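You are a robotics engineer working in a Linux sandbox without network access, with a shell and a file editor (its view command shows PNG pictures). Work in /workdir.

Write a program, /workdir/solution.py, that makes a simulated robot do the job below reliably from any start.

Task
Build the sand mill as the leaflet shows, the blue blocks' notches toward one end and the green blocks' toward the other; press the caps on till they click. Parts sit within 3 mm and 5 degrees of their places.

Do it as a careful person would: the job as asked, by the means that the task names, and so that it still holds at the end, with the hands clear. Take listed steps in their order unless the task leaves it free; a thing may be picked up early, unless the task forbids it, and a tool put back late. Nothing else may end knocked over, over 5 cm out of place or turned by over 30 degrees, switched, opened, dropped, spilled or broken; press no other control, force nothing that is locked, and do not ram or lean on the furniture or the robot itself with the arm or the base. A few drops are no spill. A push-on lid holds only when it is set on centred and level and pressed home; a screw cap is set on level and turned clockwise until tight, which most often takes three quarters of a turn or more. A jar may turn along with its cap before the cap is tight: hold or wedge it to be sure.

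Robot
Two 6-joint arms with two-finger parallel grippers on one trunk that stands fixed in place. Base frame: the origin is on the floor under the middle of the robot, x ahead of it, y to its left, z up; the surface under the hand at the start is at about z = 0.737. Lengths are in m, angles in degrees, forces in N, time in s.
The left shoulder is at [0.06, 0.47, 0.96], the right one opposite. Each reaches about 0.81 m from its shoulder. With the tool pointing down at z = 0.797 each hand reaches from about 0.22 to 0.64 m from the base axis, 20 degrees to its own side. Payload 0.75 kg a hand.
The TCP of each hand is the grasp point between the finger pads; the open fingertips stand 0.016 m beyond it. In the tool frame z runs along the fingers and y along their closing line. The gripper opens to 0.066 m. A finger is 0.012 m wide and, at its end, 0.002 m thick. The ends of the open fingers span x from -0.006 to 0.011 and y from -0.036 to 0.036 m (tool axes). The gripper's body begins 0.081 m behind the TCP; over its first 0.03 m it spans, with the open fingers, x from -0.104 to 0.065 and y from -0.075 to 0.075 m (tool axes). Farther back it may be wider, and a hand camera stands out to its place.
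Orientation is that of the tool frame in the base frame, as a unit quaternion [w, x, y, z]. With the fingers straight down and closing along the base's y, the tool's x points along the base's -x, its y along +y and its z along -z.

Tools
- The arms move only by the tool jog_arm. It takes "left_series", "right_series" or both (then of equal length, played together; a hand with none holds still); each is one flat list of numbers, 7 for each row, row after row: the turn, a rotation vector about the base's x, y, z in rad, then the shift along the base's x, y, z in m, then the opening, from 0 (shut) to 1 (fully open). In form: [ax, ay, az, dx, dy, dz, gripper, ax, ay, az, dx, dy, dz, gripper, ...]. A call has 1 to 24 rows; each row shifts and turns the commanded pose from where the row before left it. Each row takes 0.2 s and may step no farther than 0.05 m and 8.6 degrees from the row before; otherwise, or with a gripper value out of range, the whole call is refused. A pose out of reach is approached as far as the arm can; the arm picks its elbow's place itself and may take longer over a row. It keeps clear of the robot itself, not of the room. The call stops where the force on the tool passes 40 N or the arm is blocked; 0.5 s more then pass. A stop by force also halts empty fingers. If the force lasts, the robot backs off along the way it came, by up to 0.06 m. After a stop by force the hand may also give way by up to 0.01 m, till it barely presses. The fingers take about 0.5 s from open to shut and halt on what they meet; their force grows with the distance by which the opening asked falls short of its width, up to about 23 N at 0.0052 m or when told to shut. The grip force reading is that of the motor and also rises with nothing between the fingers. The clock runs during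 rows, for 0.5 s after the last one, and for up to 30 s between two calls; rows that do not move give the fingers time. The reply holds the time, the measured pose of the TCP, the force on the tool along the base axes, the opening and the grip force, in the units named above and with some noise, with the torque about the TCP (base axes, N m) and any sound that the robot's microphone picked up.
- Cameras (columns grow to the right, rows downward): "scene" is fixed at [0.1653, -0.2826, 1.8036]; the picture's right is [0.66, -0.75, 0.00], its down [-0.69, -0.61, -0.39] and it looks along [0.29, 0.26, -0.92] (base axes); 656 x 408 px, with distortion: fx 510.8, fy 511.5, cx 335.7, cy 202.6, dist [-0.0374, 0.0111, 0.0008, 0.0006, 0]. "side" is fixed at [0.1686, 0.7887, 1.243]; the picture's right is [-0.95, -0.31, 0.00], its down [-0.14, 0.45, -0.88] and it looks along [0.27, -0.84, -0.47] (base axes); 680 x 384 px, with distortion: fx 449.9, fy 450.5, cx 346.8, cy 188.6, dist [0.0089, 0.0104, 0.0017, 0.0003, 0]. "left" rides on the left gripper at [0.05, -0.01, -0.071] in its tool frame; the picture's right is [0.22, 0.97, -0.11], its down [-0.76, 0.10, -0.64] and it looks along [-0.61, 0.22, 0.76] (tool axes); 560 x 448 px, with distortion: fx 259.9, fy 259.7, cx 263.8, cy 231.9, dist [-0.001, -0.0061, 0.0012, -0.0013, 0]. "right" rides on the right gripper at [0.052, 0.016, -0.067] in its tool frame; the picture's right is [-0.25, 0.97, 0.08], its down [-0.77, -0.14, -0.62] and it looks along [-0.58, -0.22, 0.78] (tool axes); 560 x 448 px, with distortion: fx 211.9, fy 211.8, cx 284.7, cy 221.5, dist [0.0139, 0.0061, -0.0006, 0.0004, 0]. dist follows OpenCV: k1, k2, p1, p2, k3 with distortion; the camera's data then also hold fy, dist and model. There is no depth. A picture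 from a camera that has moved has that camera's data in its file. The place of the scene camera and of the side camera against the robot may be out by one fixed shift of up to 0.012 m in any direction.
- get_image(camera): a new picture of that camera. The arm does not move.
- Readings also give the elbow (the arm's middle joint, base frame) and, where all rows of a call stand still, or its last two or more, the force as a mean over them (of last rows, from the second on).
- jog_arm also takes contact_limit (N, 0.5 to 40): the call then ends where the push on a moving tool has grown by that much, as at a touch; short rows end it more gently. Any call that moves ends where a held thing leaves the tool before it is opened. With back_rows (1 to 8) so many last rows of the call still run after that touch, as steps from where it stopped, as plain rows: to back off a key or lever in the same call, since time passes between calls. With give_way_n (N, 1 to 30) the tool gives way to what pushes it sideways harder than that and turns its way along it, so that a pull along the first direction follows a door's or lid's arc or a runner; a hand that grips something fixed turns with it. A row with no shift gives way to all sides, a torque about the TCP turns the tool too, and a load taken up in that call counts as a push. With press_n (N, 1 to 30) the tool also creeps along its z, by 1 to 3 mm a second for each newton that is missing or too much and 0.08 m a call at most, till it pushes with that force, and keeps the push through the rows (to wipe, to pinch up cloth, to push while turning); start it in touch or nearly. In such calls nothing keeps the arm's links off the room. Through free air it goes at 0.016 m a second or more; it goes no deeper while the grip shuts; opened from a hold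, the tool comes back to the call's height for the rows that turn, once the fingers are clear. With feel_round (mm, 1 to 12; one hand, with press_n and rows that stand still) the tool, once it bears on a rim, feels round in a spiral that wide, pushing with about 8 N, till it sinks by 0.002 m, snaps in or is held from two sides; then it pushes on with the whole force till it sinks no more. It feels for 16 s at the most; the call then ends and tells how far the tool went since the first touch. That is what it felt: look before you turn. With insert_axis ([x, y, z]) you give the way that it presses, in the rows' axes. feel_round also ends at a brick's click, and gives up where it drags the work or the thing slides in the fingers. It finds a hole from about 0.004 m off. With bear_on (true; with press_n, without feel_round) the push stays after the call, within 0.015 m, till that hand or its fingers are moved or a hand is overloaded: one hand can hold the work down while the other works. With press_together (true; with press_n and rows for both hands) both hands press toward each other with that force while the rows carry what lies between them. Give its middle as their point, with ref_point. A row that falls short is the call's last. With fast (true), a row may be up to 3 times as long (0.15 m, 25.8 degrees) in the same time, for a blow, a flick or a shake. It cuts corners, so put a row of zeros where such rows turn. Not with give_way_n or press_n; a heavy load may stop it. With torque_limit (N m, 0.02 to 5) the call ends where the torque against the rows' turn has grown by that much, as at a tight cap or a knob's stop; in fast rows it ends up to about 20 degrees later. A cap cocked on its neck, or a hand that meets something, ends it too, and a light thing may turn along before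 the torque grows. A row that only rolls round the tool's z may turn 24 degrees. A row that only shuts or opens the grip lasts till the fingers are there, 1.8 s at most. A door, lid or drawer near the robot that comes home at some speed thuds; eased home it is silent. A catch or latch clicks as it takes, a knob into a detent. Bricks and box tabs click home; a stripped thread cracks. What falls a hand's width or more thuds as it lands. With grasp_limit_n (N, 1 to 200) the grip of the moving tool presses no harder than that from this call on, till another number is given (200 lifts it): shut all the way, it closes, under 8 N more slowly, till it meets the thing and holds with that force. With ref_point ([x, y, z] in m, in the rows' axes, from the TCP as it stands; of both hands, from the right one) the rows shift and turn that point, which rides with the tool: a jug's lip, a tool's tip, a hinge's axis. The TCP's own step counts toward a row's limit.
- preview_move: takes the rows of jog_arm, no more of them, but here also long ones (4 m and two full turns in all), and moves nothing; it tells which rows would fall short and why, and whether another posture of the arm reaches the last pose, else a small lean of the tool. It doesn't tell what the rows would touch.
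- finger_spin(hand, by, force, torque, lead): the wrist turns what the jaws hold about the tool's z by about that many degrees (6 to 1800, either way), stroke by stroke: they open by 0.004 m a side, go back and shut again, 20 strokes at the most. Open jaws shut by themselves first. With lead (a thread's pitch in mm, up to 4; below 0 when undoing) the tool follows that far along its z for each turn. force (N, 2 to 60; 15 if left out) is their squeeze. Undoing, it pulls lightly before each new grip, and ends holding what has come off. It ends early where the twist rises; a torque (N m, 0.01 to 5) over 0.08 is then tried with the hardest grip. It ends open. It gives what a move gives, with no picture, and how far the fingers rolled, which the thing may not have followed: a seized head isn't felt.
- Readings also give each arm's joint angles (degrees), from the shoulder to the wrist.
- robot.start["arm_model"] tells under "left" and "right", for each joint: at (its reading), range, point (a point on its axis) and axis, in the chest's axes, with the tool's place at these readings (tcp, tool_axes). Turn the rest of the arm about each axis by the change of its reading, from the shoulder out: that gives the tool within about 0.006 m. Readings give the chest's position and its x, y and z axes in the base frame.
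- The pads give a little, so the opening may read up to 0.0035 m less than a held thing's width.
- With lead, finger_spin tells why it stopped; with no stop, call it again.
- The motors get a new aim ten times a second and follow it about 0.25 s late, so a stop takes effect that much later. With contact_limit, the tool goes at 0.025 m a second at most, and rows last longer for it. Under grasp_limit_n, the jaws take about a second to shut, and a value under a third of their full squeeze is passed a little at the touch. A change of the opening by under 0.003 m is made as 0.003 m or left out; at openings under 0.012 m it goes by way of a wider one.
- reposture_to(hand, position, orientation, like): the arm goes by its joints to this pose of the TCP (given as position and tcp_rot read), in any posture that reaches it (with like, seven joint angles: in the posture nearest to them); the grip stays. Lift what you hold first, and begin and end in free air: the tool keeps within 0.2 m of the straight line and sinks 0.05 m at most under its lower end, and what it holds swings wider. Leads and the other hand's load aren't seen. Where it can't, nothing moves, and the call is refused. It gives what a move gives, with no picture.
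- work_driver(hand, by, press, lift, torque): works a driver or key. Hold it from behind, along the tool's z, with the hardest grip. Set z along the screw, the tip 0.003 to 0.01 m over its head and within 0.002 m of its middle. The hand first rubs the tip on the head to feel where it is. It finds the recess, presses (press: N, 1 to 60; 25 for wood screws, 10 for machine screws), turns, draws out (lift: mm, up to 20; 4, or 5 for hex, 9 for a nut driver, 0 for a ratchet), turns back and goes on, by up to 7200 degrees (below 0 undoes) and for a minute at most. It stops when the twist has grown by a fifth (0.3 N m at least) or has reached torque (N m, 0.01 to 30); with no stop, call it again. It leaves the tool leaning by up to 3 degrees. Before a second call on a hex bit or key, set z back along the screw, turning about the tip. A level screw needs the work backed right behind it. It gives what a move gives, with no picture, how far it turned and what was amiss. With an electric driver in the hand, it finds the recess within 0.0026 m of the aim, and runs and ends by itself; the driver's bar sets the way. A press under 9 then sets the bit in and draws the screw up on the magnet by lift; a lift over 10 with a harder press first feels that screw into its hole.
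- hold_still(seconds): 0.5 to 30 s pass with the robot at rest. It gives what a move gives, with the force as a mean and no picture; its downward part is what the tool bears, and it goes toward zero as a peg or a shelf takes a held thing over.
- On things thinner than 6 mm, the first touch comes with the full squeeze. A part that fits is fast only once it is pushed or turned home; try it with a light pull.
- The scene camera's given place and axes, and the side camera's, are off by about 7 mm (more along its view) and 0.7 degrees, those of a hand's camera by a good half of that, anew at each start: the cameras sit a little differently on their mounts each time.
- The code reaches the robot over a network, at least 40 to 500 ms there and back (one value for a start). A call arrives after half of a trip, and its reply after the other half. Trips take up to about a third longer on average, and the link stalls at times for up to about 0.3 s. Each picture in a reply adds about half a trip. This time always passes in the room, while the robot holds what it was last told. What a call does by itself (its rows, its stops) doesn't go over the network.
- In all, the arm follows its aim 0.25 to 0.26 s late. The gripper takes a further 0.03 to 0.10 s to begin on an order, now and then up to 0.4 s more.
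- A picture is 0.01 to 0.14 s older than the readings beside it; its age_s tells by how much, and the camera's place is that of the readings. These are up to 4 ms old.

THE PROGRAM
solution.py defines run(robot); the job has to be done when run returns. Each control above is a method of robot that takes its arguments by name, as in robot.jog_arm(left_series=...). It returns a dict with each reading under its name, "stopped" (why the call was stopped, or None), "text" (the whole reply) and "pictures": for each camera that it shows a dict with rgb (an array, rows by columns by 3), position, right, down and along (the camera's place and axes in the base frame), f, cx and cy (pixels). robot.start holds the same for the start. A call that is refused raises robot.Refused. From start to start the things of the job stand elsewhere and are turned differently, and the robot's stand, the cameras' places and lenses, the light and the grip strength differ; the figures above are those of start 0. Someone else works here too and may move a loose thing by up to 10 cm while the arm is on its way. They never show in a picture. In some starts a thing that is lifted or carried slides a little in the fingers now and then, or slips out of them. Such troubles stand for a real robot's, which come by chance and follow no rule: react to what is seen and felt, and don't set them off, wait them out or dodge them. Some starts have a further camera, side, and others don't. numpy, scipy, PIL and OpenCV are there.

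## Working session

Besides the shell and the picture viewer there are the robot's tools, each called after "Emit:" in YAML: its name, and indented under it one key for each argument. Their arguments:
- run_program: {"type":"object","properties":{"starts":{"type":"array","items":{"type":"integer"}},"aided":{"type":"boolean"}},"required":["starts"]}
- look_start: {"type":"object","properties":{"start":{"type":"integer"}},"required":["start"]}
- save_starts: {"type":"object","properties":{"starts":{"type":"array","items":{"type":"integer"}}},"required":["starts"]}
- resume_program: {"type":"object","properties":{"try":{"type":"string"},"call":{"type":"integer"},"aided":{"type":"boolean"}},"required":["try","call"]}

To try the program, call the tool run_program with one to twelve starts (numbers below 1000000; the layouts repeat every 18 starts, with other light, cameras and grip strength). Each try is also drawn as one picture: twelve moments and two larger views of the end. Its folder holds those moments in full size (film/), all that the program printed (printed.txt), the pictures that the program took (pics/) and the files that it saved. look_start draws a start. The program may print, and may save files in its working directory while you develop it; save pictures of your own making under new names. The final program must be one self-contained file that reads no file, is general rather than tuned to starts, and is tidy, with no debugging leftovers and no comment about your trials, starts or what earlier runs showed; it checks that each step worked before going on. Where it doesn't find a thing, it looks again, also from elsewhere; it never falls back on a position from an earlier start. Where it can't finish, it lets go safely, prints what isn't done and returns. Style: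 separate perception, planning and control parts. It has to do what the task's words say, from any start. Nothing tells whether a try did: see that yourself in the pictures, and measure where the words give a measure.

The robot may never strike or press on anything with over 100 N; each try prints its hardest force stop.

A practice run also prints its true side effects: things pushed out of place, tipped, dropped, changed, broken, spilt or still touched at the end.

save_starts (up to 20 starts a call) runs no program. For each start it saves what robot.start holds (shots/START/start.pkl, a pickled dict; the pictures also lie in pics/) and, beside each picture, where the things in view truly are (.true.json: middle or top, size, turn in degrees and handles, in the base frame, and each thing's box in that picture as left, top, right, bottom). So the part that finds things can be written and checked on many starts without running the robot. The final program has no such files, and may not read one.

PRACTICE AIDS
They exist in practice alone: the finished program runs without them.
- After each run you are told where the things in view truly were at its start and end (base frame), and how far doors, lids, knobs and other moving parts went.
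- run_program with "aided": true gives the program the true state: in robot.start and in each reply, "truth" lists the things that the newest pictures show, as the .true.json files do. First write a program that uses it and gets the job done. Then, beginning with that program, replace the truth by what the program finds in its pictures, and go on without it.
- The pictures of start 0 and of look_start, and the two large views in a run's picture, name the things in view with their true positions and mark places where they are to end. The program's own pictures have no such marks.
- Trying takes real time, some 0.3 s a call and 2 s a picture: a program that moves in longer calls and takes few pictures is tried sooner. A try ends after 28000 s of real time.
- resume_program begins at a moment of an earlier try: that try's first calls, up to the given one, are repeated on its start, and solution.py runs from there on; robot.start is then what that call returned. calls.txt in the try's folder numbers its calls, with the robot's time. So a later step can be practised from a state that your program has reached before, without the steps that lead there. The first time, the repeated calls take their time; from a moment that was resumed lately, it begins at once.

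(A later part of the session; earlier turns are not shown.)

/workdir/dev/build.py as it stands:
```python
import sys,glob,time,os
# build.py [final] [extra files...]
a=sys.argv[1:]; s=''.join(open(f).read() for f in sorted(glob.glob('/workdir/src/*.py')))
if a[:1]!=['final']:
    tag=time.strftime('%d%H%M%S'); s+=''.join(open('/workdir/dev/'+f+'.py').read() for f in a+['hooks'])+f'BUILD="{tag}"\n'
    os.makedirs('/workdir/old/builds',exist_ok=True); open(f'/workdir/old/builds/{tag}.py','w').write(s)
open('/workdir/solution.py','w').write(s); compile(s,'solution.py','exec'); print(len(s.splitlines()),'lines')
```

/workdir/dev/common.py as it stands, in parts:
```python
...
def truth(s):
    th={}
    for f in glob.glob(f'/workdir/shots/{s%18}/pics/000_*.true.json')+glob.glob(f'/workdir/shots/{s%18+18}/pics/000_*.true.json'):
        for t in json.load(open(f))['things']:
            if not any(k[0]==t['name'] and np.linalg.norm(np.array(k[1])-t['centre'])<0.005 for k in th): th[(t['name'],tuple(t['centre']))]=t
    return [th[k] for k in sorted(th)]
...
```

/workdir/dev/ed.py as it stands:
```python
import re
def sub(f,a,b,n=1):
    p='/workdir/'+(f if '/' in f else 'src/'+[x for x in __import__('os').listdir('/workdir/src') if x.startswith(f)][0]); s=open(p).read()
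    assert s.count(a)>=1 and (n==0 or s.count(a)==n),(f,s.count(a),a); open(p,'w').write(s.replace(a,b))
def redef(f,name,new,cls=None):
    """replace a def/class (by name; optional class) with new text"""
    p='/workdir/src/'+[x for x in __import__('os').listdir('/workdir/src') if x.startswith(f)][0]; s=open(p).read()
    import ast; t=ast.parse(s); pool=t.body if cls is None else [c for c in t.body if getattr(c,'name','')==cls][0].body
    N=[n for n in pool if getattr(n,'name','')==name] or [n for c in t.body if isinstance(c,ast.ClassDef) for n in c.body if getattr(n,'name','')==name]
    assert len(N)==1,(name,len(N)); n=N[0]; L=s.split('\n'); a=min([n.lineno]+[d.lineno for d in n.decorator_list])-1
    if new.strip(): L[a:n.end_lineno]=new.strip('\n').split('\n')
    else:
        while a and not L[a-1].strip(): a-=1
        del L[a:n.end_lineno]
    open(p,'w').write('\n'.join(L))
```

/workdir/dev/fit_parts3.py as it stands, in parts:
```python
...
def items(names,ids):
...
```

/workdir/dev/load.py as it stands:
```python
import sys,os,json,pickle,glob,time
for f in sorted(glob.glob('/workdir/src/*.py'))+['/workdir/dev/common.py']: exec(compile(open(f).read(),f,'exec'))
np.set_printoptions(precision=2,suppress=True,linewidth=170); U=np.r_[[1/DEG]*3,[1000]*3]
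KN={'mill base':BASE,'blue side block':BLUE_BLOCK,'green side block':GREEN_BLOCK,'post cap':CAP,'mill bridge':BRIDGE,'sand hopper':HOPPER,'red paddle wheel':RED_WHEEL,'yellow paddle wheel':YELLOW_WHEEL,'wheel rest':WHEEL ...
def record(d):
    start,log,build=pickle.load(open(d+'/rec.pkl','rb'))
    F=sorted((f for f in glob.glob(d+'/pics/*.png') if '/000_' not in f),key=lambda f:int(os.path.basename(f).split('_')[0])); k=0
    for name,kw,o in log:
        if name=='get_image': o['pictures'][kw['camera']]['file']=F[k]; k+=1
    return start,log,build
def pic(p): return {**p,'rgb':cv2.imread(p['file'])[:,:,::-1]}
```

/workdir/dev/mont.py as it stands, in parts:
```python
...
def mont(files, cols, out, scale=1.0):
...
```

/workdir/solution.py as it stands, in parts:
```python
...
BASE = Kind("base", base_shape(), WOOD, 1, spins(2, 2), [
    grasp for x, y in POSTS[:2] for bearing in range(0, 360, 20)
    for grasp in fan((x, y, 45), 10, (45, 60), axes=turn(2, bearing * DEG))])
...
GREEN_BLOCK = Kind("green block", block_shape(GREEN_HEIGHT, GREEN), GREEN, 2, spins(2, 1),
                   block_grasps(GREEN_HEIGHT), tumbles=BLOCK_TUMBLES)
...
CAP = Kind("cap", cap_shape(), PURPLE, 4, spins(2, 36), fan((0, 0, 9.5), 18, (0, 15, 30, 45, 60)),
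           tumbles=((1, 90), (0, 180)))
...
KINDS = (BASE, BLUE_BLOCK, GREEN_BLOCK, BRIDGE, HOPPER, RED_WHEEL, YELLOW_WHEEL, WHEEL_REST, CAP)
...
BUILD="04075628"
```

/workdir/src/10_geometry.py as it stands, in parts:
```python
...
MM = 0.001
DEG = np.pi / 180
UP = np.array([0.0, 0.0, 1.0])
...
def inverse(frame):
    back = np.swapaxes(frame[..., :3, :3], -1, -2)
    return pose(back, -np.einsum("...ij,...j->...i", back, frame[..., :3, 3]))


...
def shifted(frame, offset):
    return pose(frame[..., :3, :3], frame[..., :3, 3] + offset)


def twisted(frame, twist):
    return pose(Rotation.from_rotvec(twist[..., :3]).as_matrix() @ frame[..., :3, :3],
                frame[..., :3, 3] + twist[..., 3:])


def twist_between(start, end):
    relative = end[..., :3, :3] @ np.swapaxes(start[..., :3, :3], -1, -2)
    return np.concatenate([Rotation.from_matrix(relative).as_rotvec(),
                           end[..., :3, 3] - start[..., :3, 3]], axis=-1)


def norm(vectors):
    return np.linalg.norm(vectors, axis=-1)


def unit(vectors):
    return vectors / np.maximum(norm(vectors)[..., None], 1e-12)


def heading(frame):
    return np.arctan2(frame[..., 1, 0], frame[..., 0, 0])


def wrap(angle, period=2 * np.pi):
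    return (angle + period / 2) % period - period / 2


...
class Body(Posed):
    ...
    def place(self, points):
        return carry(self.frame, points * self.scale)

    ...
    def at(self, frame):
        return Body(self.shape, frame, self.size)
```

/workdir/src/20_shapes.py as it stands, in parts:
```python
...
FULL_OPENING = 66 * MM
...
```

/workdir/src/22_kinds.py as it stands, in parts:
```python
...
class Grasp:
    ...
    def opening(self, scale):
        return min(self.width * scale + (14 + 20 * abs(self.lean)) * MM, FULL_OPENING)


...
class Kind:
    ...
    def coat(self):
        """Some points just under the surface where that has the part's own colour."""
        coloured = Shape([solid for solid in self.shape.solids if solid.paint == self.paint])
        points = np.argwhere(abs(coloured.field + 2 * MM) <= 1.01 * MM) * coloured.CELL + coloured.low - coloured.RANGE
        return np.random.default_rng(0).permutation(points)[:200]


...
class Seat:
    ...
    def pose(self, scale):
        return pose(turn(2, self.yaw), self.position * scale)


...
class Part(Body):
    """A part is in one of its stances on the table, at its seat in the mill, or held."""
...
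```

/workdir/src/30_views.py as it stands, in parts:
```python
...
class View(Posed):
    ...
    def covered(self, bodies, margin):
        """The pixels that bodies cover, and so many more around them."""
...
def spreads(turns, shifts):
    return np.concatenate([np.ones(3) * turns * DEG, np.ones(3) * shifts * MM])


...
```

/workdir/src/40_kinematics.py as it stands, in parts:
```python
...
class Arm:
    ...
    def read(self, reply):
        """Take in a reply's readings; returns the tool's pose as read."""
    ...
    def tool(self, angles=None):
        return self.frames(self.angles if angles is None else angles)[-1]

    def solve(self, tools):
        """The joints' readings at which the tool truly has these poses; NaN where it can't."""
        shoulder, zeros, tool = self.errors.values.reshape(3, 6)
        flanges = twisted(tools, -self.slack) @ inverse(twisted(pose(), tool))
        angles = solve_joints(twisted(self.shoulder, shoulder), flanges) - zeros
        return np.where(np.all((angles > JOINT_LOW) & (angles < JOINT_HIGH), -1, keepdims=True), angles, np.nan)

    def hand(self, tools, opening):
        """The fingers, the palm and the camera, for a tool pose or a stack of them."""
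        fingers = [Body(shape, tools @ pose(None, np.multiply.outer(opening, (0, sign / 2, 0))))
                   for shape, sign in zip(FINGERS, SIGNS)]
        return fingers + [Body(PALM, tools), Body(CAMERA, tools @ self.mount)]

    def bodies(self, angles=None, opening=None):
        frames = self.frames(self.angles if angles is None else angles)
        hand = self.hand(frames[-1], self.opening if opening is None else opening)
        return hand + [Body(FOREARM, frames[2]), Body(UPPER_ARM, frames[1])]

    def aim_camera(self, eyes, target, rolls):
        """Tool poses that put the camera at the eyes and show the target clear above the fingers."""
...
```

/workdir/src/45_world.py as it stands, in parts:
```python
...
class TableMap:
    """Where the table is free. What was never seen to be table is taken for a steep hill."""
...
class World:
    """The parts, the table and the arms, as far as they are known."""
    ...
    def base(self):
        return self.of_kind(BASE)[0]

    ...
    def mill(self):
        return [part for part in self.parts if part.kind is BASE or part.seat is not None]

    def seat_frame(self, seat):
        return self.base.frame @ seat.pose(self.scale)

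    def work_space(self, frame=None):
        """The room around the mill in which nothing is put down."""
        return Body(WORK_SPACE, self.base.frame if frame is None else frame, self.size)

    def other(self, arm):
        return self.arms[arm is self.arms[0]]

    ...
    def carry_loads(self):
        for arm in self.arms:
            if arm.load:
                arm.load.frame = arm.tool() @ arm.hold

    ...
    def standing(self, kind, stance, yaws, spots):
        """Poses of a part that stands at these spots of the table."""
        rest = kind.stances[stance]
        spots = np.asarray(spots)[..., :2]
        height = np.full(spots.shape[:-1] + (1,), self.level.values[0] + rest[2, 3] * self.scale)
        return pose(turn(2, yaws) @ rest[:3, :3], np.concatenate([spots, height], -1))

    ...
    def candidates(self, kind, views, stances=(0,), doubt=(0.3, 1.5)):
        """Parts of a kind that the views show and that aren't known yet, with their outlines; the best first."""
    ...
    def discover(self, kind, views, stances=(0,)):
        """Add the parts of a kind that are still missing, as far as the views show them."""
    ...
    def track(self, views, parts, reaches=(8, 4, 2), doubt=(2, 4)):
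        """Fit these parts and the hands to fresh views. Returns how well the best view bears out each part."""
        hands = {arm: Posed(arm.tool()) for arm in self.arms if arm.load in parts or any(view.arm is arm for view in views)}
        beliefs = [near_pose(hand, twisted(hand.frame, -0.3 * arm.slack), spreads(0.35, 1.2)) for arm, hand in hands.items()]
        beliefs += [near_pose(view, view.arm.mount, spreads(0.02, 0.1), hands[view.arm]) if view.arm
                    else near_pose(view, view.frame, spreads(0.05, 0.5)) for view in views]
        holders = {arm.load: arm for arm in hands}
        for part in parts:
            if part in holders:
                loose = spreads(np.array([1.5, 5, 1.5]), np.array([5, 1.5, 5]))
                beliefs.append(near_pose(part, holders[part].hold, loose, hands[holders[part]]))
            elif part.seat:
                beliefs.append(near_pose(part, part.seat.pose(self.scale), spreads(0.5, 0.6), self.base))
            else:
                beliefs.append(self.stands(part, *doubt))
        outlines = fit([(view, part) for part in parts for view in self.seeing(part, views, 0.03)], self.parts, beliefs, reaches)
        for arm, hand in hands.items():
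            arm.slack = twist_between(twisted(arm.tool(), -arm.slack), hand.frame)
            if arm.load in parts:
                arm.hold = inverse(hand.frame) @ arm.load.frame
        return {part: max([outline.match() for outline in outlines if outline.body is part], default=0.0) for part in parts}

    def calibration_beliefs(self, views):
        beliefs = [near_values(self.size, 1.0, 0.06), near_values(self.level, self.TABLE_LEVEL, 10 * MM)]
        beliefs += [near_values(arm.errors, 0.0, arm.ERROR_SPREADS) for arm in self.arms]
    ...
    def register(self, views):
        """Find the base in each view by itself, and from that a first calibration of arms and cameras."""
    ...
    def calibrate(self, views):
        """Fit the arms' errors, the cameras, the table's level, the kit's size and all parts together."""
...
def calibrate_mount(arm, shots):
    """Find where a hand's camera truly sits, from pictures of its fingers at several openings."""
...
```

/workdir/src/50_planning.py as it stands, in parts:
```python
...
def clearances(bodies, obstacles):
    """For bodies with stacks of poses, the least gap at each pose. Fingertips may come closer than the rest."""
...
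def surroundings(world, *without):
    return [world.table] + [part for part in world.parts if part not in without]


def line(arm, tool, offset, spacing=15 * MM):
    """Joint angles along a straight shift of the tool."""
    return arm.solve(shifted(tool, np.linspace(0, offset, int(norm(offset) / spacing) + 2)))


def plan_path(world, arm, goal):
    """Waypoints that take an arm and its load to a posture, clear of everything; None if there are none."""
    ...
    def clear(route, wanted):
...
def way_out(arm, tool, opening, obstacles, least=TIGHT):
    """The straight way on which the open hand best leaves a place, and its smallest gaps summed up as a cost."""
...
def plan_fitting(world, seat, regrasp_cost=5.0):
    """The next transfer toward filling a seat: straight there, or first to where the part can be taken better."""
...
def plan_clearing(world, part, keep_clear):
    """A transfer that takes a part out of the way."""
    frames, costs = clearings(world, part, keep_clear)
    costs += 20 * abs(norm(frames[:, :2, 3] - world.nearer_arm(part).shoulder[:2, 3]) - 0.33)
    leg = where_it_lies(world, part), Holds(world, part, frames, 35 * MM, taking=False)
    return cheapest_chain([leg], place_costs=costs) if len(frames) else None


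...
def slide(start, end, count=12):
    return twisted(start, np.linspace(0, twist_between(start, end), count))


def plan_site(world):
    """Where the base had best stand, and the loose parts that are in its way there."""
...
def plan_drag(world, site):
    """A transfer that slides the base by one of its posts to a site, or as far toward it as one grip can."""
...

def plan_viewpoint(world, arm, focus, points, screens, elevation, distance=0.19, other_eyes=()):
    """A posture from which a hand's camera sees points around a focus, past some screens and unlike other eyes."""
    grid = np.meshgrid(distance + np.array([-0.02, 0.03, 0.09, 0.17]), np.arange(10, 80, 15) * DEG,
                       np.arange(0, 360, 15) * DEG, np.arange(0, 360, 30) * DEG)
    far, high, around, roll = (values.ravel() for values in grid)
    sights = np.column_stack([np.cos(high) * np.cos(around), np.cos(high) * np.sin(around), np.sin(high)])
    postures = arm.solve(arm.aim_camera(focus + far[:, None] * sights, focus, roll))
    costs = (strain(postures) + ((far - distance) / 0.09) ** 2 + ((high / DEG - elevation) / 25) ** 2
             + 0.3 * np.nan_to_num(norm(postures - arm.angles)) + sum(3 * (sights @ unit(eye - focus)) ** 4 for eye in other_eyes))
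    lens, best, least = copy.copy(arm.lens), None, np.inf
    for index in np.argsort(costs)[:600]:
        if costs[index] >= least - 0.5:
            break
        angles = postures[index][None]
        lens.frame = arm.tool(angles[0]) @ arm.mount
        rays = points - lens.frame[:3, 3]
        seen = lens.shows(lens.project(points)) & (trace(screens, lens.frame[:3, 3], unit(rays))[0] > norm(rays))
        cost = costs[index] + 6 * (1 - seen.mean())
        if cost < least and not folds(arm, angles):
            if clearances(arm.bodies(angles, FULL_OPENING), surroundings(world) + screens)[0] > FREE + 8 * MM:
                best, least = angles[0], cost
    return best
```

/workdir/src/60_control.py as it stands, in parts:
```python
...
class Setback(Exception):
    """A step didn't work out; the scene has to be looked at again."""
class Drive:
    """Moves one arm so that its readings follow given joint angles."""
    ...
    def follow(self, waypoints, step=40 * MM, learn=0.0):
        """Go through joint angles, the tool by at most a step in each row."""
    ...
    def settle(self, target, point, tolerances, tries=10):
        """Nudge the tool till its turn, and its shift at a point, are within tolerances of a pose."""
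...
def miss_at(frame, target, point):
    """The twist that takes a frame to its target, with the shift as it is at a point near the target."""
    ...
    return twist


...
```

```bash
cd /workdir && export OMP_NUM_THREADS=1 OPENBLAS_NUM_THREADS=1 && cat > src/70_crew.py <<'E'


# =====================================================================================
# Control: getting about and looking around
# =====================================================================================

LOOKOUTS = np.array([
    # a hand camera's x and y, those of what it looks at, its roll; y counts toward the arm's own side
    (0.27, 0.20, 0.50, 0.02, -35), (0.36, 0.22, 0.42, 0.00, 0), (0.45, 0.26, 0.36, 0.04, 35),
    (0.38, 0.41, 0.34, -0.02, -120), (0.33, 0.44, 0.38, 0.22, 0), (0.25, 0.53, 0.38, 0.57, 80),
    (0.23, 0.53, 0.58, 0.42, 90)])


class Crew:
    """Both arms and all cameras."""

    def __init__(self, robot):
        self.robot, self.world = robot, World(robot.start)
        self.drives = {arm: Drive(robot, arm) for arm in self.world.arms}

    def look(self, *cameras):
        self.world.carry_loads()
        return [self.world.view(name, self.robot.get_image(camera=name)["pictures"][name]) for name in cameras]

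    def go(self, arm, posture):
        arm.slack = np.zeros(6)
        self.world.carry_loads()
        path = plan_path(self.world, arm, posture)
        if path is None:
            raise Setback(f"no free path for the {arm.name} arm")
        self.drives[arm].follow(path, (28 if arm.load else 40) * MM, learn=0.2)

    def park(self, *arms):
        for arm in arms:
            if abs(arm.angles - arm.park).max() > 3 * DEG:
                self.go(arm, arm.park)

    def glide(self, arm, tool, step=15 * MM):
        """Take the tool straight to a pose."""
        twist = twist_between(arm.tool(), tool)
        path = arm.solve(slide(arm.tool(), tool, int(1.05 * norm(twist[3:]) / step) + 2)[1:])
        if not np.isfinite(path).all():
            raise Setback(f"the {arm.name} arm can't go straight there")
        self.drives[arm].follow(path, step, learn=0.2)

    def tour(self, arm, height=1.1):
        """Go from lookout to lookout, high over the table, halting at each."""
        for x, y, ahead, aside, roll in LOOKOUTS * (1, arm.side, 1, arm.side, arm.side):
            posture = arm.solve(arm.aim_camera(np.array([x, y, height]), np.array([ahead, aside, 0.76]), roll * DEG))
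            if np.isfinite(posture).all():
                self.drives[arm].follow([posture], learn=0.2)
                yield self.look(arm.name)[0]

    def check_mount(self, arm):
        shots = []
        for share in (1 / 3, 2 / 3, 1):
            self.drives[arm].grip(share * FULL_OPENING)
            shots.append((self.robot.get_image(camera=arm.name)["pictures"][arm.name], arm.opening))
        return calibrate_mount(arm, shots)

    def survey(self):
        """Calibrate the arms and the cameras, and find the parts."""
        world = self.world
        for arm, drive in self.drives.items():
            drive.follow([arm.angles - (0, 8 * DEG, 0, 0, 0, 0), arm.park])
        views = self.look(*world.fixed_cameras)
        for height in (1.1, 1.07, 1.14):
            for arm, drive in self.drives.items():
                tour, mounted = [], False
                for view in self.tour(arm, height):
                    tour.append(view)
                    mounted = mounted or (len(tour) > 4 and self.check_mount(arm))
                drive.follow([arm.park])
                for view in tour:
                    view.frame, view.clear = arm.tool(view.angles) @ arm.mount, arm.lens.clear
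                views += tour
            if world.register(views):
                world.calibrate(views)
                for kind in KINDS:
                    world.discover(kind, views)
                world.calibrate(views)
                world.fixed_cameras = {name: view.frame for name, view in zip(world.fixed_cameras, views)}
                world.table = TableMap(world.level.values[0], views, world.parts)
                return
        raise Setback("the mill's base wasn't found")

    def observe(self, cameras, parts, reaches=(8, 4, 2)):
        """Bring the poses of some parts up to date; all of them have to be in sight."""
        views = self.look(*cameras)
        matches = self.world.track(views, parts, reaches)
        for part, match in matches.items():
            if match < 0.4:
                raise Setback(f"the {part.kind.name} isn't where it was")
        return views
E
cat > src/75_handling.py <<'E'


# =====================================================================================
# Control: handling one part
# =====================================================================================

class Handling:
    """Carries out a transfer."""

    def __init__(self, crew, transfer):
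        self.crew, self.world, self.transfer = crew, crew.world, transfer
        self.arm, self.part, self.grasp = transfer.arm, transfer.part, transfer.grasp
        self.drive = crew.drives[self.arm]
        self.cameras = [self.arm.name]
        self.in_mill = inverse(self.world.base.frame) @ transfer.goal

    def observe(self, *parts, **options):
        return self.crew.observe(self.cameras, [self.part, *parts], **options)

    def seize(self):
        """Go to the part, watching it, and shut the fingers on it."""
        crew, arm, part, scale = self.crew, self.arm, self.part, self.world.scale
        grip = self.transfer.symmetry @ self.grasp.tool(scale, coming=True)
        planned = part.frame @ grip
        crew.park(self.world.other(arm))
        self.drive.opening = self.grasp.opening(scale)
        crew.go(arm, self.transfer.way_in[0])
        back = arm.tool(self.transfer.way_in[0])[:3, 3] - planned[:3, 3]
        for offset in [40 * MM * unit(back)] * (norm(back) > 70 * MM) + [0 * back]:
            self.observe(reaches=(12, 6, 3, 2))
            if norm(twist_between(planned, part.frame @ grip) / spreads(8, 10)) > 1:
                raise Setback(f"the {part.kind.name} has moved")
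            crew.glide(arm, shifted(part.frame @ grip, offset))
        self.observe()
        target = part.frame @ grip
        self.drive.settle(target, target[:3, 3], spreads(2.5, 2), tries=4)
        self.drive.grip(0.0)
        if not -5 * MM < arm.opening - self.grasp.width * scale < 3 * MM:
            raise Setback(f"the fingers didn't shut on the {part.kind.name}")
        nominal = inverse(self.grasp.tool(scale))
        part.frame = part.frame @ self.transfer.symmetry
        return twisted(pose(), twist_between(pose(), inverse(arm.tool()) @ target) * (0, 1, 0, 1, 0, 1)) @ nominal

    def take(self):
        self.arm.hold = self.seize()
        self.arm.load = self.part
        self.crew.glide(self.arm, shifted(self.arm.tool(), self.transfer.lift * UP), 12 * MM)
        self.observe(reaches=(20, 10, 5, 3, 2))

    def release(self):
        """Open the fingers and draw the hand clear."""
        arm = self.arm
        self.world.carry_loads()
        arm.load = None
        self.drive.grip(self.grasp.opening(self.world.scale))
        obstacles = surroundings(self.world) + self.world.other(arm).bodies()
        gap = clearances(arm.bodies(arm.angles[None]), obstacles)[0]
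        way, _ = way_out(arm, arm.tool(), arm.opening, obstacles, min(gap, TIGHT) - 2 * MM)
        self.drive.follow(way[1:], 16 * MM)

    def drag(self):
        hold = self.seize()
        path = self.arm.solve(slide(self.part.frame, self.transfer.goal) @ inverse(hold))
        self.drive.follow(path[np.logical_and.accumulate(np.isfinite(path).all(1))], 8 * MM)
        reached = self.arm.tool() @ hold
        self.part.frame = self.world.standing(BASE, 0, heading(reached), reached[:3, 3])
        self.world.track(self.crew.look(self.arm.name, *self.world.fixed_cameras), [self.part], (25, 15, 8, 4, 2), (15, 15))
        self.release()
        self.observe()

    def tool_at(self, height):
        """The tool's pose that holds the part so far above its goal."""
        return self.goal_at(height) @ inverse(self.arm.hold)

    def goal_at(self, height):
        return shifted(self.world.base.frame @ self.in_mill if self.transfer.seat else self.transfer.goal, height * UP)

    def carry(self):
        posture = self.arm.solve(self.tool_at(self.transfer.rise))
        if not np.isfinite(posture).all():
            raise Setback(f"the {self.part.kind.name} sits badly in the fingers")
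        self.crew.go(self.arm, posture)

    def put_down(self):
        self.carry()
        self.observe(reaches=(20, 10, 5, 3, 2))
        self.crew.glide(self.arm, self.tool_at(8 * MM), 12 * MM)
        self.crew.glide(self.arm, self.tool_at(-2 * MM), 5 * MM)
        self.part.stance = 0
        self.release()
        self.observe()

    def post_observer(self):
        """Bring the other hand's camera to where it sees the part meet the mill."""
        world, arm, seat = self.world, self.arm, self.transfer.seat
        entry = self.goal_at(seat.travel * world.scale)
        hover = arm.solve(self.tool_at(seat.travel * world.scale + 5 * MM))
        column = line(arm, self.tool_at(0.0), self.transfer.rise * UP, 50 * MM)
        retreat = line(arm, self.tool_at(0.0), -0.1 * self.tool_at(0.0)[:3, 2], 50 * MM)
        swept = [body for angles in np.vstack([column, retreat]) if np.isfinite(angles).all() for body in arm.bodies(angles)]
        points = self.part.at(entry).place(self.part.kind.coat[:40])
        observer = world.other(arm)
        posture = plan_viewpoint(world, observer, entry[:3, 3], points, arm.bodies(hover), 20,
                                 other_eyes=[(arm.tool(hover) @ arm.mount)[:3, 3]], keep_clear=swept)
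        if posture is None:
            self.cameras += list(world.fixed_cameras)
        else:
            self.crew.drives[observer].opening = FULL_OPENING
            self.crew.go(observer, posture)
            self.cameras.append(observer.name)

    def align(self, height):
        """Hold the part square over its seat."""
        tolerances = spreads(1.0, np.array([1.0, 1.0, 3.0]))
        for _ in range(4):
            point = self.goal_at(height)[:3, 3]
            self.drive.settle(self.tool_at(height), point, tolerances, tries=6)
            self.observe(self.world.base)
            if norm(miss_at(self.part.frame, self.goal_at(height), point) / tolerances) < 1.3:
                return

    def height(self):
        self.world.carry_loads()
        return self.part.frame[2, 3] - self.goal_at(0.0)[2, 3]

    def insert(self):
        crew, arm, seat = self.crew, self.arm, self.transfer.seat
        entry = seat.travel * self.world.scale
        self.carry()
        self.post_observer()
        self.observe(self.world.base, reaches=(20, 10, 5, 3, 2))
        for _ in range(5):
            crew.glide(arm, self.tool_at(entry + 4 * MM), 10 * MM)
            self.align(entry + 4 * MM)
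            crew.glide(arm, self.tool_at(entry - 7 * MM), 4 * MM)
            self.observe(self.world.base)
            if self.height() < entry - 4 * MM:
                break
        else:
            raise Setback(f"the {self.part.kind.name} doesn't go on")
        while self.height() > 3 * MM:
            aim = max(self.height() - 25 * MM, 0.0)
            crew.glide(arm, self.tool_at(aim), 9 * MM)
            if self.height() > aim + 2.5 * MM + 5 * MM * (aim > 0):
                break
        self.observe(self.world.base)
        self.part.seat = seat
        self.release()
        self.part.frame = self.world.seat_frame(seat)
        self.observe(self.world.base)
E
cat > src/80_job.py <<'E'


# =====================================================================================
# The job
# =====================================================================================

def prepare_site(crew):
    """Slide the base to where both arms can work on it, taking loose parts out of its way first."""
    world = crew.world
    for _ in range(8):
        site, in_way = plan_site(world)
        if site is world.base.frame:
            return
        if in_way:
            handling = Handling(crew, plan_clearing(world, in_way[0], [world.work_space(frame) for frame in slide(world.base.frame, site, 4)]))
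            handling.take()
            handling.put_down()
        else:
            Handling(crew, plan_drag(world, site)).drag()


def run(robot):
    crew = Crew(robot)
    crew.survey()
    prepare_site(crew)
    for seat in LEAFLET[:8]:
        while not any(part.seat is seat for part in crew.world.parts):
            for arm in crew.world.arms:
                arm.slack = np.zeros(6)
            handling = Handling(crew, plan_fitting(crew.world, seat))
            handling.take()
            if handling.transfer.seat:
                handling.insert()
            else:
                handling.put_down()
E
cat > /tmp/e.py <<'E'
import sys; sys.path.insert(0,'dev')
from ed import *
sub('50','distance=0.19, other_eyes=()):','distance=0.19, other_eyes=(), keep_clear=()):')
sub('50','surroundings(world) + screens)[0]','[*surroundings(world), *screens, *keep_clear])[0]')
sub('45','''                arm.hold = inverse(hand.frame) @ arm.load.frame
''','''                arm.hold = inverse(hand.frame) @ arm.load.frame
        for part in self.parts:
            if part.seat and part not in parts:
                part.frame = self.seat_frame(part.seat)
''')
E
python3 /tmp/e.py
cat > dev/hooks.py <<'E'


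# ---- development recorder ----
import pickle as _pk, time as _time, traceback as _tb, os as _os
np.set_printoptions(precision=1,suppress=True,linewidth=200); _U=np.r_[[1/DEG]*3,[1000]*3]
_LOG=[]; _SNAPS=[]
def log(*a): _LOG.append('%4d %5.0f '%(REC.n,REC.clock)+' '.join(str(x) for x in a))
def _snap(W):
    P=W.parts
    return dict(n=REC.n,size=W.size.values,level=W.level.values,fixed=dict(W.fixed_cameras),
        parts=[(KINDS.index(p.kind),p.frame,p.stance,LEAFLET.index(p.seat) if p.seat else None) for p in P],
        arms=[dict(errors=a.errors.values,slack=a.slack,mount=a.mount,angles=a.angles,opening=a.opening,hold=a.hold,load=P.index(a.load) if a.load in P else None) for a in W.arms])
class _Rec:
    def __init__(s, robot):
        s.r=robot; s.start=robot.start; s.Refused=robot.Refused; s.log=[]; s.n=0; s.clock=0; s.truth={}; s.last=robot.start
    def __getattr__(s, name):
        def call(**kw):
            try: o=getattr(s.r,name)(**kw)
            except s.Refused as e:
                s.log.append((name,kw,str(e))); print('REFUSED',name,e); raise
            s.n+=1; s.clock=o.get('clock',s.clock)
            k=dict(o)
            if 'pictures' in o: k['pictures']={c:{**p,'rgb':None} for c,p in o['pictures'].items()}
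            s.log.append((name,kw,k))
            if name!='get_image':
                s.last=o; s.truth={}
                odd=[l for l in o['text'].split('\n') if l and not l.startswith(('clock','left_','right_','chest','left joints','right joints','hardest','stops so far'))]
                if odd: log('   ##',odd)
            else:
                o['pictures'][kw['camera']]['n']=s.n
                for t in o.get('truth') or []: s.truth[(t['name'],tuple(t['centre']))]=t
            return o
        return call
_TN={'base':'mill base','blue block':'blue side block','green block':'green side block','cap':'post cap','bridge':'mill bridge','hopper':'sand hopper','red wheel':'red paddle wheel','yellow wheel':'yellow paddle wheel','wheel rest':'wheel rest'}
def _err(p):
    T=[t for t in REC.truth.values() if t['name']==_TN[p.kind.name]]
    if not T: return ''
    t=min(T,key=lambda t:norm(p.middle-t['centre'])); y=wrap(heading(p.frame)/DEG-t['yaw']-180*(p.kind is GREEN_BLOCK),360 if p.kind in BLOCKS else 180)
    return 'e%s'%((p.middle-t['centre'])*1000)+('' if p.kind in (CAP,)+WHEELS else '%.1f'%y)
def _wrap(cls,name,before=None,after=None):
    f=getattr(cls,name) if cls else globals()[name]
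    def g(*a,**k):
        c=before(*a,**k) if before else None
        r=f(*a,**k)
        if after: after(c,r,*a,**k)
        return r
    if cls: setattr(cls,name,g)
    else: globals()[name]=g
def _view_after(c,v,W,camera,picture): v.n=picture.get('n'); v.name=camera
_wrap(World,'view',None,_view_after)
def _track_before(W,views,parts,*a,**k):
    s=_snap(W); _SNAPS.append(dict(s,views=[(v.name,v.n) for v in views],which=[W.parts.index(p) for p in parts],a=a,k=k)); return s
def _track_after(s,r,W,views,parts,*a,**k):
    t=[]
    for p in parts:
        H=[i for i,x in enumerate(W.arms) if x.load is p]
        d=twist_between(s['arms'][H[0]]['hold'],W.arms[H[0]].hold)*_U if H else twist_between(s['parts'][W.parts.index(p)][1],p.frame)*_U
        t.append('%s %.2f d%s %s'%(p.kind.name[:3],r[p],d if H or p.seat else d[2:5],_err(p)))
    log('  see',''.join(v.name[0] for v in views),*t,*['slack%s'%(x.slack*_U)[3:] for x in W.arms if x is views[0].arm])
_wrap(World,'track',_track_before,_track_after)
def _h(h,*a,**k):
    t=h.transfer; log('TRANSFER',t.part.kind.name,t.arm.name,'seat' if t.seat else 'table','cost %.1f'%t.cost,'from',t.part.frame[:2,3]*1000,'to',t.goal[:2,3]*1000,'spot',t.grasp.spot*1000,'tilt %d'%(np.arccos(-(t.goal@t.grasp.tool(1))[2,2])/DEG),'lean %d'%(t.grasp.lean/DEG))
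_wrap(Handling,'__init__',None,lambda c,r,h,*a,**k:_h(h))
for _n in ('seize','release','carry','align','press','put_down','insert'):
    if hasattr(Handling,_n): _wrap(Handling,_n,lambda h,*a,_n=_n,**k:(log(' '+_n),_SNAPS.append(dict(_snap(h.world),step=_n))))
def _glide_after(c,r,crew,arm,tool,*a,**k): log('  glide z%.0f miss'%(tool[2,3]*1000),twist_between(arm.tool(),tool)*_U,'F',np.array(REC.last[arm.name+'_force']))
_wrap(Crew,'glide',None,_glide_after)
_wrap(Drive,'settle',lambda *a,**k:REC.n,lambda c,r,d,target,point,*a,**k:log('  settle',REC.n-c,miss_at(d.arm.tool(),target,point)*_U))
_wrap(Drive,'grip',None,lambda c,r,d,o,**k:log('  grip %.1f -> %.1f'%(o*1000,d.arm.opening*1000)))
_wrap(Crew,'__init__',None,lambda c,r,crew,*a:globals().update(CREW=crew))
_wrap(Crew,'survey',None,lambda c,r,crew:log('survey',len(crew.world.parts),'scale %.3f'%crew.world.scale,list(crew.world.fixed_cameras)))
def _setback(s,*a): Exception.__init__(s,*a); log('!!SETBACK',*a)
Setback.__init__=_setback
_run=run
def run(robot):
    global REC
    REC=_Rec(robot)
    try: _run(REC)
    except Exception: print(_tb.format_exc()[-500:]); log(_tb.format_exc())
    finally:
        T=CREW.world.table
        with open('rec.pkl','wb') as f: _pk.dump((dict(robot.start),REC.log,BUILD),f)
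        with open('snaps.pkl','wb') as f: _pk.dump((_SNAPS+[dict(_snap(CREW.world),step='end')],T and T.__dict__),f)
        with open('log.txt','w') as f: f.write(__import__('re').sub(r'\[ +','[',__import__('re').sub(r'(?<=[\d.])  +',' ','\n'.join(_LOG)))+'\n')
        print('cpu',round(_time.process_time()),'pics',sum(l[0]=='get_image' for l in REC.log),'calls',REC.n,'setbacks',sum('!!SET' in l for l in _LOG))
E
python3 dev/build.py
```

```text
2007 lines
```

Emit:
run_program:
  starts: [3,8,15,16]
  aided: true

```text
start 3: the program ran to its end; ended at 342 s after 138 calls; force stops 0; side effects: none; picture: runs/013_start3/film.png
truly, at the start (base frame, m): mill base middle [0.394, -0.065, 0.84], turned 97.0 degrees; blue side block middle [0.309, 0.228, 0.77], turned -57.0 degrees; blue side block middle [0.393, 0.169, 0.77], turned 86.0 degrees; green side block middle [0.437, 0.218, 0.783], turned -86.0 degrees; green side block middle [0.53, 0.075, 0.783], turned -86.0 degrees; red paddle wheel middle [0.335, -0.259, 0.796], turned 95.0 degrees; yellow paddle wheel middle [0.344, -0.356, 0.796], turned 95.0 degrees; mill bridge middle [0.559, -0.313, 0.761], turned 9.0 degrees; sand hopper middle [0.563, -0.52, 0.772], turned 113.0 degrees; post cap middle [0.34, 0.495, 0.753], turned 133.0 degrees; post cap middle [0.495, 0.286, 0.753], turned 97.0 degrees; post cap middle [0.318, 0.096, 0.753], turned -173.0 degrees; post cap middle [0.556, 0.155, 0.753], turned 151.0 degrees; wheel rest middle [0.339, -0.305, 0.773], turned -85.0 degrees; tennis ball middle [0.784, 0.441, 0.778], turned -59.0 degrees
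truly, at the end (base frame, m): mill base middle [0.394, -0.065, 0.84], turned 97.0 degrees; blue side block middle [0.309, 0.228, 0.77], turned -57.0 degrees; blue side block middle [0.393, 0.169, 0.77], turned 86.0 degrees; green side block middle [0.437, 0.218, 0.783], turned -86.0 degrees; green side block middle [0.53, 0.075, 0.783], turned -86.0 degrees; red paddle wheel middle [0.335, -0.259, 0.796], turned 95.0 degrees; yellow paddle wheel middle [0.344, -0.356, 0.796], turned 95.0 degrees; mill bridge middle [0.559, -0.313, 0.761], turned 9.0 degrees; sand hopper middle [0.563, -0.52, 0.772], turned 113.0 degrees; post cap middle [0.34, 0.495, 0.753], turned 133.0 degrees; post cap middle [0.495, 0.286, 0.753], turned 97.0 degrees; post cap middle [0.318, 0.096, 0.753], turned -173.0 degrees; post cap middle [0.556, 0.155, 0.753], turned 151.0 degrees; wheel rest middle [0.339, -0.305, 0.773], turned -85.0 degrees
truly, parts that move: sand pail handle turns from 93 (shut) to -93 (open) degrees: 93 at the start, 93 to 93 on the way, 93 at the end
Traceback (most recent call last):
  File "solution.py", line 1999, in run
    try: _run(REC)
         ~~~~^^^^^
  File "solution.py", line 1910, in run
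    crew.survey()
    ~~~~~~~~~~~^^
  File "solution.py", line 1965, in g
    r=f(*a,**k)
  File "solution.py", line 1727, in survey
    raise Setback("the mill's base wasn't found")
<run_path>.Setback: the mill's base wasn't found

cpu 46 pics 62 calls 138 setbacks 1

start 8: the program ran to its end; ended at 306 s after 139 calls; force stops 0; side effects: none; picture: runs/013_start8/film.png
truly, at the start (base frame, m): mill base middle [0.448, -0.061, 0.839], turned 5.0 degrees; blue side block middle [0.346, 0.109, 0.77], turned -97.0 degrees; blue side block middle [0.567, 0.085, 0.77], turned -99.0 degrees; green side block middle [0.524, 0.25, 0.783], turned 81.0 degrees; green side block middle [0.277, 0.249, 0.783], turned 71.0 degrees; red paddle wheel middle [0.335, -0.236, 0.796], turned 90.0 degrees; yellow paddle wheel middle [0.336, -0.33, 0.796], turned 90.0 degrees; mill bridge middle [0.628, -0.31, 0.762], turned -86.0 degrees; sand hopper middle [0.425, -0.481, 0.772], turned 96.0 degrees; post cap middle [0.629, 0.147, 0.754], turned 37.0 degrees; post cap middle [0.627, 0.285, 0.754], turned 42.0 degrees; post cap middle [0.587, 0.19, 0.754], turned -100.0 degrees; post cap middle [0.466, 0.415, 0.754], turned -4.0 degrees; wheel rest middle [0.336, -0.28, 0.773], turned -90.0 degrees; leaflet middle [0.762, 0.009, 0.886], turned -97.0 degrees
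truly, at the end (base frame, m): mill base middle [0.448, -0.061, 0.839], turned 5.0 degrees; blue side block middle [0.346, 0.109, 0.77], turned -97.0 degrees; blue side block middle [0.567, 0.085, 0.77], turned -99.0 degrees; green side block middle [0.524, 0.25, 0.783], turned 81.0 degrees; green side block middle [0.277, 0.249, 0.783], turned 71.0 degrees; red paddle wheel middle [0.335, -0.236, 0.796], turned 90.0 degrees; yellow paddle wheel middle [0.336, -0.33, 0.796], turned 90.0 degrees; mill bridge middle [0.628, -0.31, 0.762], turned -86.0 degrees; sand hopper middle [0.425, -0.481, 0.772], turned 96.0 degrees; post cap middle [0.629, 0.147, 0.754], turned 37.0 degrees; post cap middle [0.627, 0.285, 0.754], turned 42.0 degrees; post cap middle [0.587, 0.19, 0.754], turned -100.0 degrees; post cap middle [0.466, 0.415, 0.754], turned -4.0 degrees; wheel rest middle [0.336, -0.28, 0.773], turned -90.0 degrees; sand pail handle middle [0.678, -0.521, 0.88], turned to 93.0 degrees (shut 93.0, open -93.0)
truly, parts that move: sand pail handle turns from 93 (shut) to -93 (open) degrees: 93 at the start, 93 to 93 on the way, 93 at the end
Traceback (most recent call last):
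  File "solution.py", line 1999, in run
    try: _run(REC)
         ~~~~^^^^^
  File "solution.py", line 1910, in run
    crew.survey()
    ~~~~~~~~~~~^^
  File "solution.py", line 1965, in g
    r=f(*a,**k)
  File "solution.py", line 1727, in survey
    raise Setback("the mill's base wasn't found")
<run_path>.Setback: the mill's base wasn't found

cpu 40 pics 62 calls 139 setbacks 1

start 15: the program ran to its end; ended at 89 s after 50 calls; force stops 0; side effects: none; picture: runs/013_start15/film.png
truly, at the start (base frame, m): mill base middle [0.362, -0.082, 0.83], turned -97.0 degrees; blue side block middle [0.371, 0.187, 0.766], turned -84.0 degrees; blue side block middle [0.542, 0.064, 0.766], turned 33.0 degrees; green side block middle [0.456, 0.17, 0.778], turned -50.0 degrees; green side block middle [0.459, -0.131, 0.778], turned 88.0 degrees; red paddle wheel middle [0.3, -0.288, 0.79], turned 84.0 degrees; yellow paddle wheel middle [0.291, -0.376, 0.79], turned 84.0 degrees; mill bridge middle [0.436, -0.341, 0.759], turned -39.0 degrees; sand hopper middle [0.39, -0.533, 0.768], turned 81.0 degrees; post cap middle [0.22, 0.07, 0.751], turned -101.0 degrees; post cap middle [0.223, 0.303, 0.751], turned 161.0 degrees; post cap middle [0.464, -0.002, 0.751], turned 17.0 degrees; post cap middle [0.567, 0.186, 0.751], turned -32.0 degrees; wheel rest middle [0.296, -0.329, 0.769], turned -96.0 degrees
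truly, at the end (base frame, m): mill base middle [0.362, -0.082, 0.83], turned -97.0 degrees; blue side block middle [0.371, 0.187, 0.766], turned -84.0 degrees; blue side block middle [0.542, 0.064, 0.766], turned 33.0 degrees; green side block middle [0.456, 0.17, 0.778], turned -50.0 degrees; green side block middle [0.459, -0.131, 0.778], turned 88.0 degrees; red paddle wheel middle [0.3, -0.288, 0.79], turned 84.0 degrees; yellow paddle wheel middle [0.291, -0.376, 0.79], turned 84.0 degrees; mill bridge middle [0.436, -0.341, 0.759], turned -39.0 degrees; sand hopper middle [0.39, -0.533, 0.768], turned 81.0 degrees; post cap middle [0.22, 0.07, 0.751], turned -101.0 degrees; post cap middle [0.223, 0.303, 0.751], turned 161.0 degrees; post cap middle [0.464, -0.002, 0.751], turned 17.0 degrees; post cap middle [0.567, 0.186, 0.751], turned -32.0 degrees; wheel rest middle [0.296, -0.329, 0.769], turned -96.0 degrees
truly, parts that move: sand pail handle turns from 93 (shut) to -93 (open) degrees: 93 at the start, 93 to 93 on the way, 93 at the end
on.py", line 1917, in run
    handling.take()
    ~~~~~~~~~~~~~^^
  File "solution.py", line 1781, in take
    self.arm.hold = self.seize()
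                    ~~~~~~~~~~^^
  File "solution.py", line 1965, in g
    r=f(*a,**k)
  File "solution.py", line 1763, in seize
    crew.go(arm, self.transfer.way_in[0])
    ~~~~~~~^^^^^^^^^^^^^^^^^^^^^^^^^^^^^^
  File "solution.py", line 1672, in go
    raise Setback(f"no free path for the {arm.name} arm")
<run_path>.Setback: no free path for the left arm

cpu 25 pics 22 calls 50 setbacks 1

start 16: the program ran to its end; ended at 140 s after 51 calls; force stops 0; side effects: none; picture: runs/013_start16/film.png
truly, at the start (base frame, m): mill base middle [0.4, -0.128, 0.826], turned -84.0 degrees; blue side block middle [0.507, 0.192, 0.761], turned -80.0 degrees; blue side block middle [0.424, 0.171, 0.761], turned 102.0 degrees; green side block middle [0.332, 0.159, 0.773], turned -46.0 degrees; green side block middle [0.668, 0.149, 0.773], turned 3.0 degrees; red paddle wheel middle [0.356, -0.309, 0.785], turned 86.0 degrees; yellow paddle wheel middle [0.349, -0.399, 0.785], turned 86.0 degrees; mill bridge middle [0.604, -0.097, 0.753], turned 88.0 degrees; sand hopper middle [0.551, -0.498, 0.763], turned 108.0 degrees; post cap middle [0.414, 0.428, 0.745], turned -50.0 degrees; post cap middle [0.323, 0.328, 0.745], turned 158.0 degrees; post cap middle [0.382, 0.298, 0.745], turned -65.0 degrees; post cap middle [0.686, 0.276, 0.745], turned -9.0 degrees; wheel rest middle [0.352, -0.351, 0.764], turned -94.0 degrees
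truly, at the end (base frame, m): mill base middle [0.4, -0.128, 0.826], turned -84.0 degrees; blue side block middle [0.507, 0.192, 0.761], turned -80.0 degrees; blue side block middle [0.424, 0.171, 0.761], turned 102.0 degrees; green side block middle [0.332, 0.159, 0.773], turned -46.0 degrees; green side block middle [0.668, 0.149, 0.773], turned 3.0 degrees; red paddle wheel middle [0.356, -0.309, 0.785], turned 86.0 degrees; yellow paddle wheel middle [0.349, -0.399, 0.785], turned 86.0 degrees; mill bridge middle [0.604, -0.097, 0.753], turned 88.0 degrees; sand hopper middle [0.551, -0.498, 0.763], turned 108.0 degrees; post cap middle [0.414, 0.428, 0.745], turned -50.0 degrees; post cap middle [0.323, 0.328, 0.745], turned 158.0 degrees; post cap middle [0.382, 0.298, 0.745], turned -65.0 degrees; post cap middle [0.686, 0.276, 0.745], turned -9.0 degrees; wheel rest middle [0.352, -0.351, 0.764], turned -94.0 degrees
ine 1905, in prepare_site
    Handling(crew, plan_drag(world, site)).drag()
    ~~~~~~~~~~~~~~~~~~~~~~~~~~~~~~~~~~~~~~~~~~~^^
  File "solution.py", line 1798, in drag
    hold = self.seize()
  File "solution.py", line 1965, in g
    r=f(*a,**k)
  File "solution.py", line 1765, in seize
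    for offset in [40 * MM * unit(back)] * (norm(back) > 70 * MM) + [0 * back]:
                  ~~~~~~~~~~~~~~~~~~~~~~~^~~~~~~~~~~~~~~~~~~~~~~~
TypeError: can't multiply sequence by non-int of type 'numpy.bool'

cpu 24 pics 22 calls 51 setbacks 0
```

```bash
cd /workdir && export OMP_NUM_THREADS=1 OPENBLAS_NUM_THREADS=1 && cat >> dev/load.py <<'E'
def rundir(s):
    if '/' in str(s): return s
    if '_' in str(s): a,b=s.split('_'); return '/workdir/runs/%03d_start%s'%(int(a),b)
    return sorted(glob.glob(f'/workdir/runs/*_start{s}'))[-1]
class Replay:
    Refused=ValueError
    def __init__(s,d): s.start,s.log,_=record(d); s.n=0
    def __getattr__(s,name):
        def call(**kw):
            n,k,o=s.log[s.n]; s.n+=1; assert n==name and k.get('camera')==kw.get('camera'),(s.n,n,name)
            return {'pictures':{c:pic(p) for c,p in o['pictures'].items()}} if name=='get_image' else o
        return call
class Run:
    def __init__(s,d):
        s.d=rundir(d); s.start,s.log,_=record(s.d); s.snaps,s.table=pickle.load(open(s.d+'/snaps.pkl','rb'))
    def world(s,n,seen=None):
        """state at the last snapshot at or before call n"""
        q=[q for q in s.snaps if q['n']<=n and (seen is None or ('views' in q)==seen)]; q=[x for x in q if x['n']==q[-1]['n']][0 if seen else -1]
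        W=World(s.start); W.size.values=q['size']; W.level.values=q['level']; W.fixed_cameras=q['fixed']; W.table=TableMap.__new__(TableMap); W.table.__dict__=s.table
        for k,f,st,se in q['parts']:
            p=Part(KINDS[k],f,W.size,st); p.seat=None if se is None else LEAFLET[se]; W.parts.append(p)
        for a,x in zip(W.arms,q['arms']):
            a.errors.values=x['errors']; a.slack,a.mount,a.angles,a.opening,a.hold=[x[k] for k in('slack','mount','angles','opening','hold')]; a.load=None if x['load'] is None else W.parts[x['load']]
            a.lens.frame=a.mount; a.lens.clear=1-a.lens.covered(a.hand(pose(),FULL_OPENING)[:2],5)
        V=[W.view(c,pic(s.log[m-1][2]['pictures'][c])) for c,m in q.get('views',[])]
        return W,V,q
    def img(s,n):
        o=s.log[n-1]; return cv2.imread(o[2]['pictures'][o[1]['camera']]['file'])
E
cat > dev/t_reg.py <<'E'
exec(open('/workdir/dev/load.py').read())
def reg(W,V):
    ims=[]
    for v in V:
        f=W.candidates(BASE,[v],doubt=(4,15)); print(v.arm and v.arm.name,[(p.frame[:3,3],round(heading(p.frame)/DEG),round(o[0].match(),2)) for p,o in f[:2]])
        ims.append(v.image[:,:,::-1].astype(np.uint8)//(2-v.clear[...,None]))
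    H=[i for i,v in zip(ims,V) if v.arm]; mont(H[:4]+H[7:11],4,'/workdir/out/a.png',0.6); sys.exit()
World.register=reg
Crew(Replay(rundir(sys.argv[1]))).survey()
E
python3 dev/t_reg.py 8; python3 dev/t_reg.py 3
```

```text
None []
None []
left []
left []
left []
left []
left [(array([ 0.44, -0.08,  0.74]), 4, np.float64(0.68)), (array([ 0.44, -0.08,  0.74]), 6, np.float64(0.68))]
left []
left []
right []
right []
right []
right []
right []
right []
right []
None [(array([ 0.41, -0.05,  0.74]), 97, np.float64(0.75))]
None [(array([ 0.4 , -0.06,  0.74]), 97, np.float64(0.91))]
left []
left [(array([ 0.39, -0.07,  0.74]), 98, np.float64(0.85))]
left []
left [(array([ 0.4 , -0.07,  0.74]), 98, np.float64(0.86))]
left []
left [(array([ 0.44, -0.12,  0.74]), 101, np.float64(0.79))]
left [(array([ 0.4 , -0.1 ,  0.74]), 97, np.float64(0.78))]
right []
right []
right []
right []
right []
right []
right []
```

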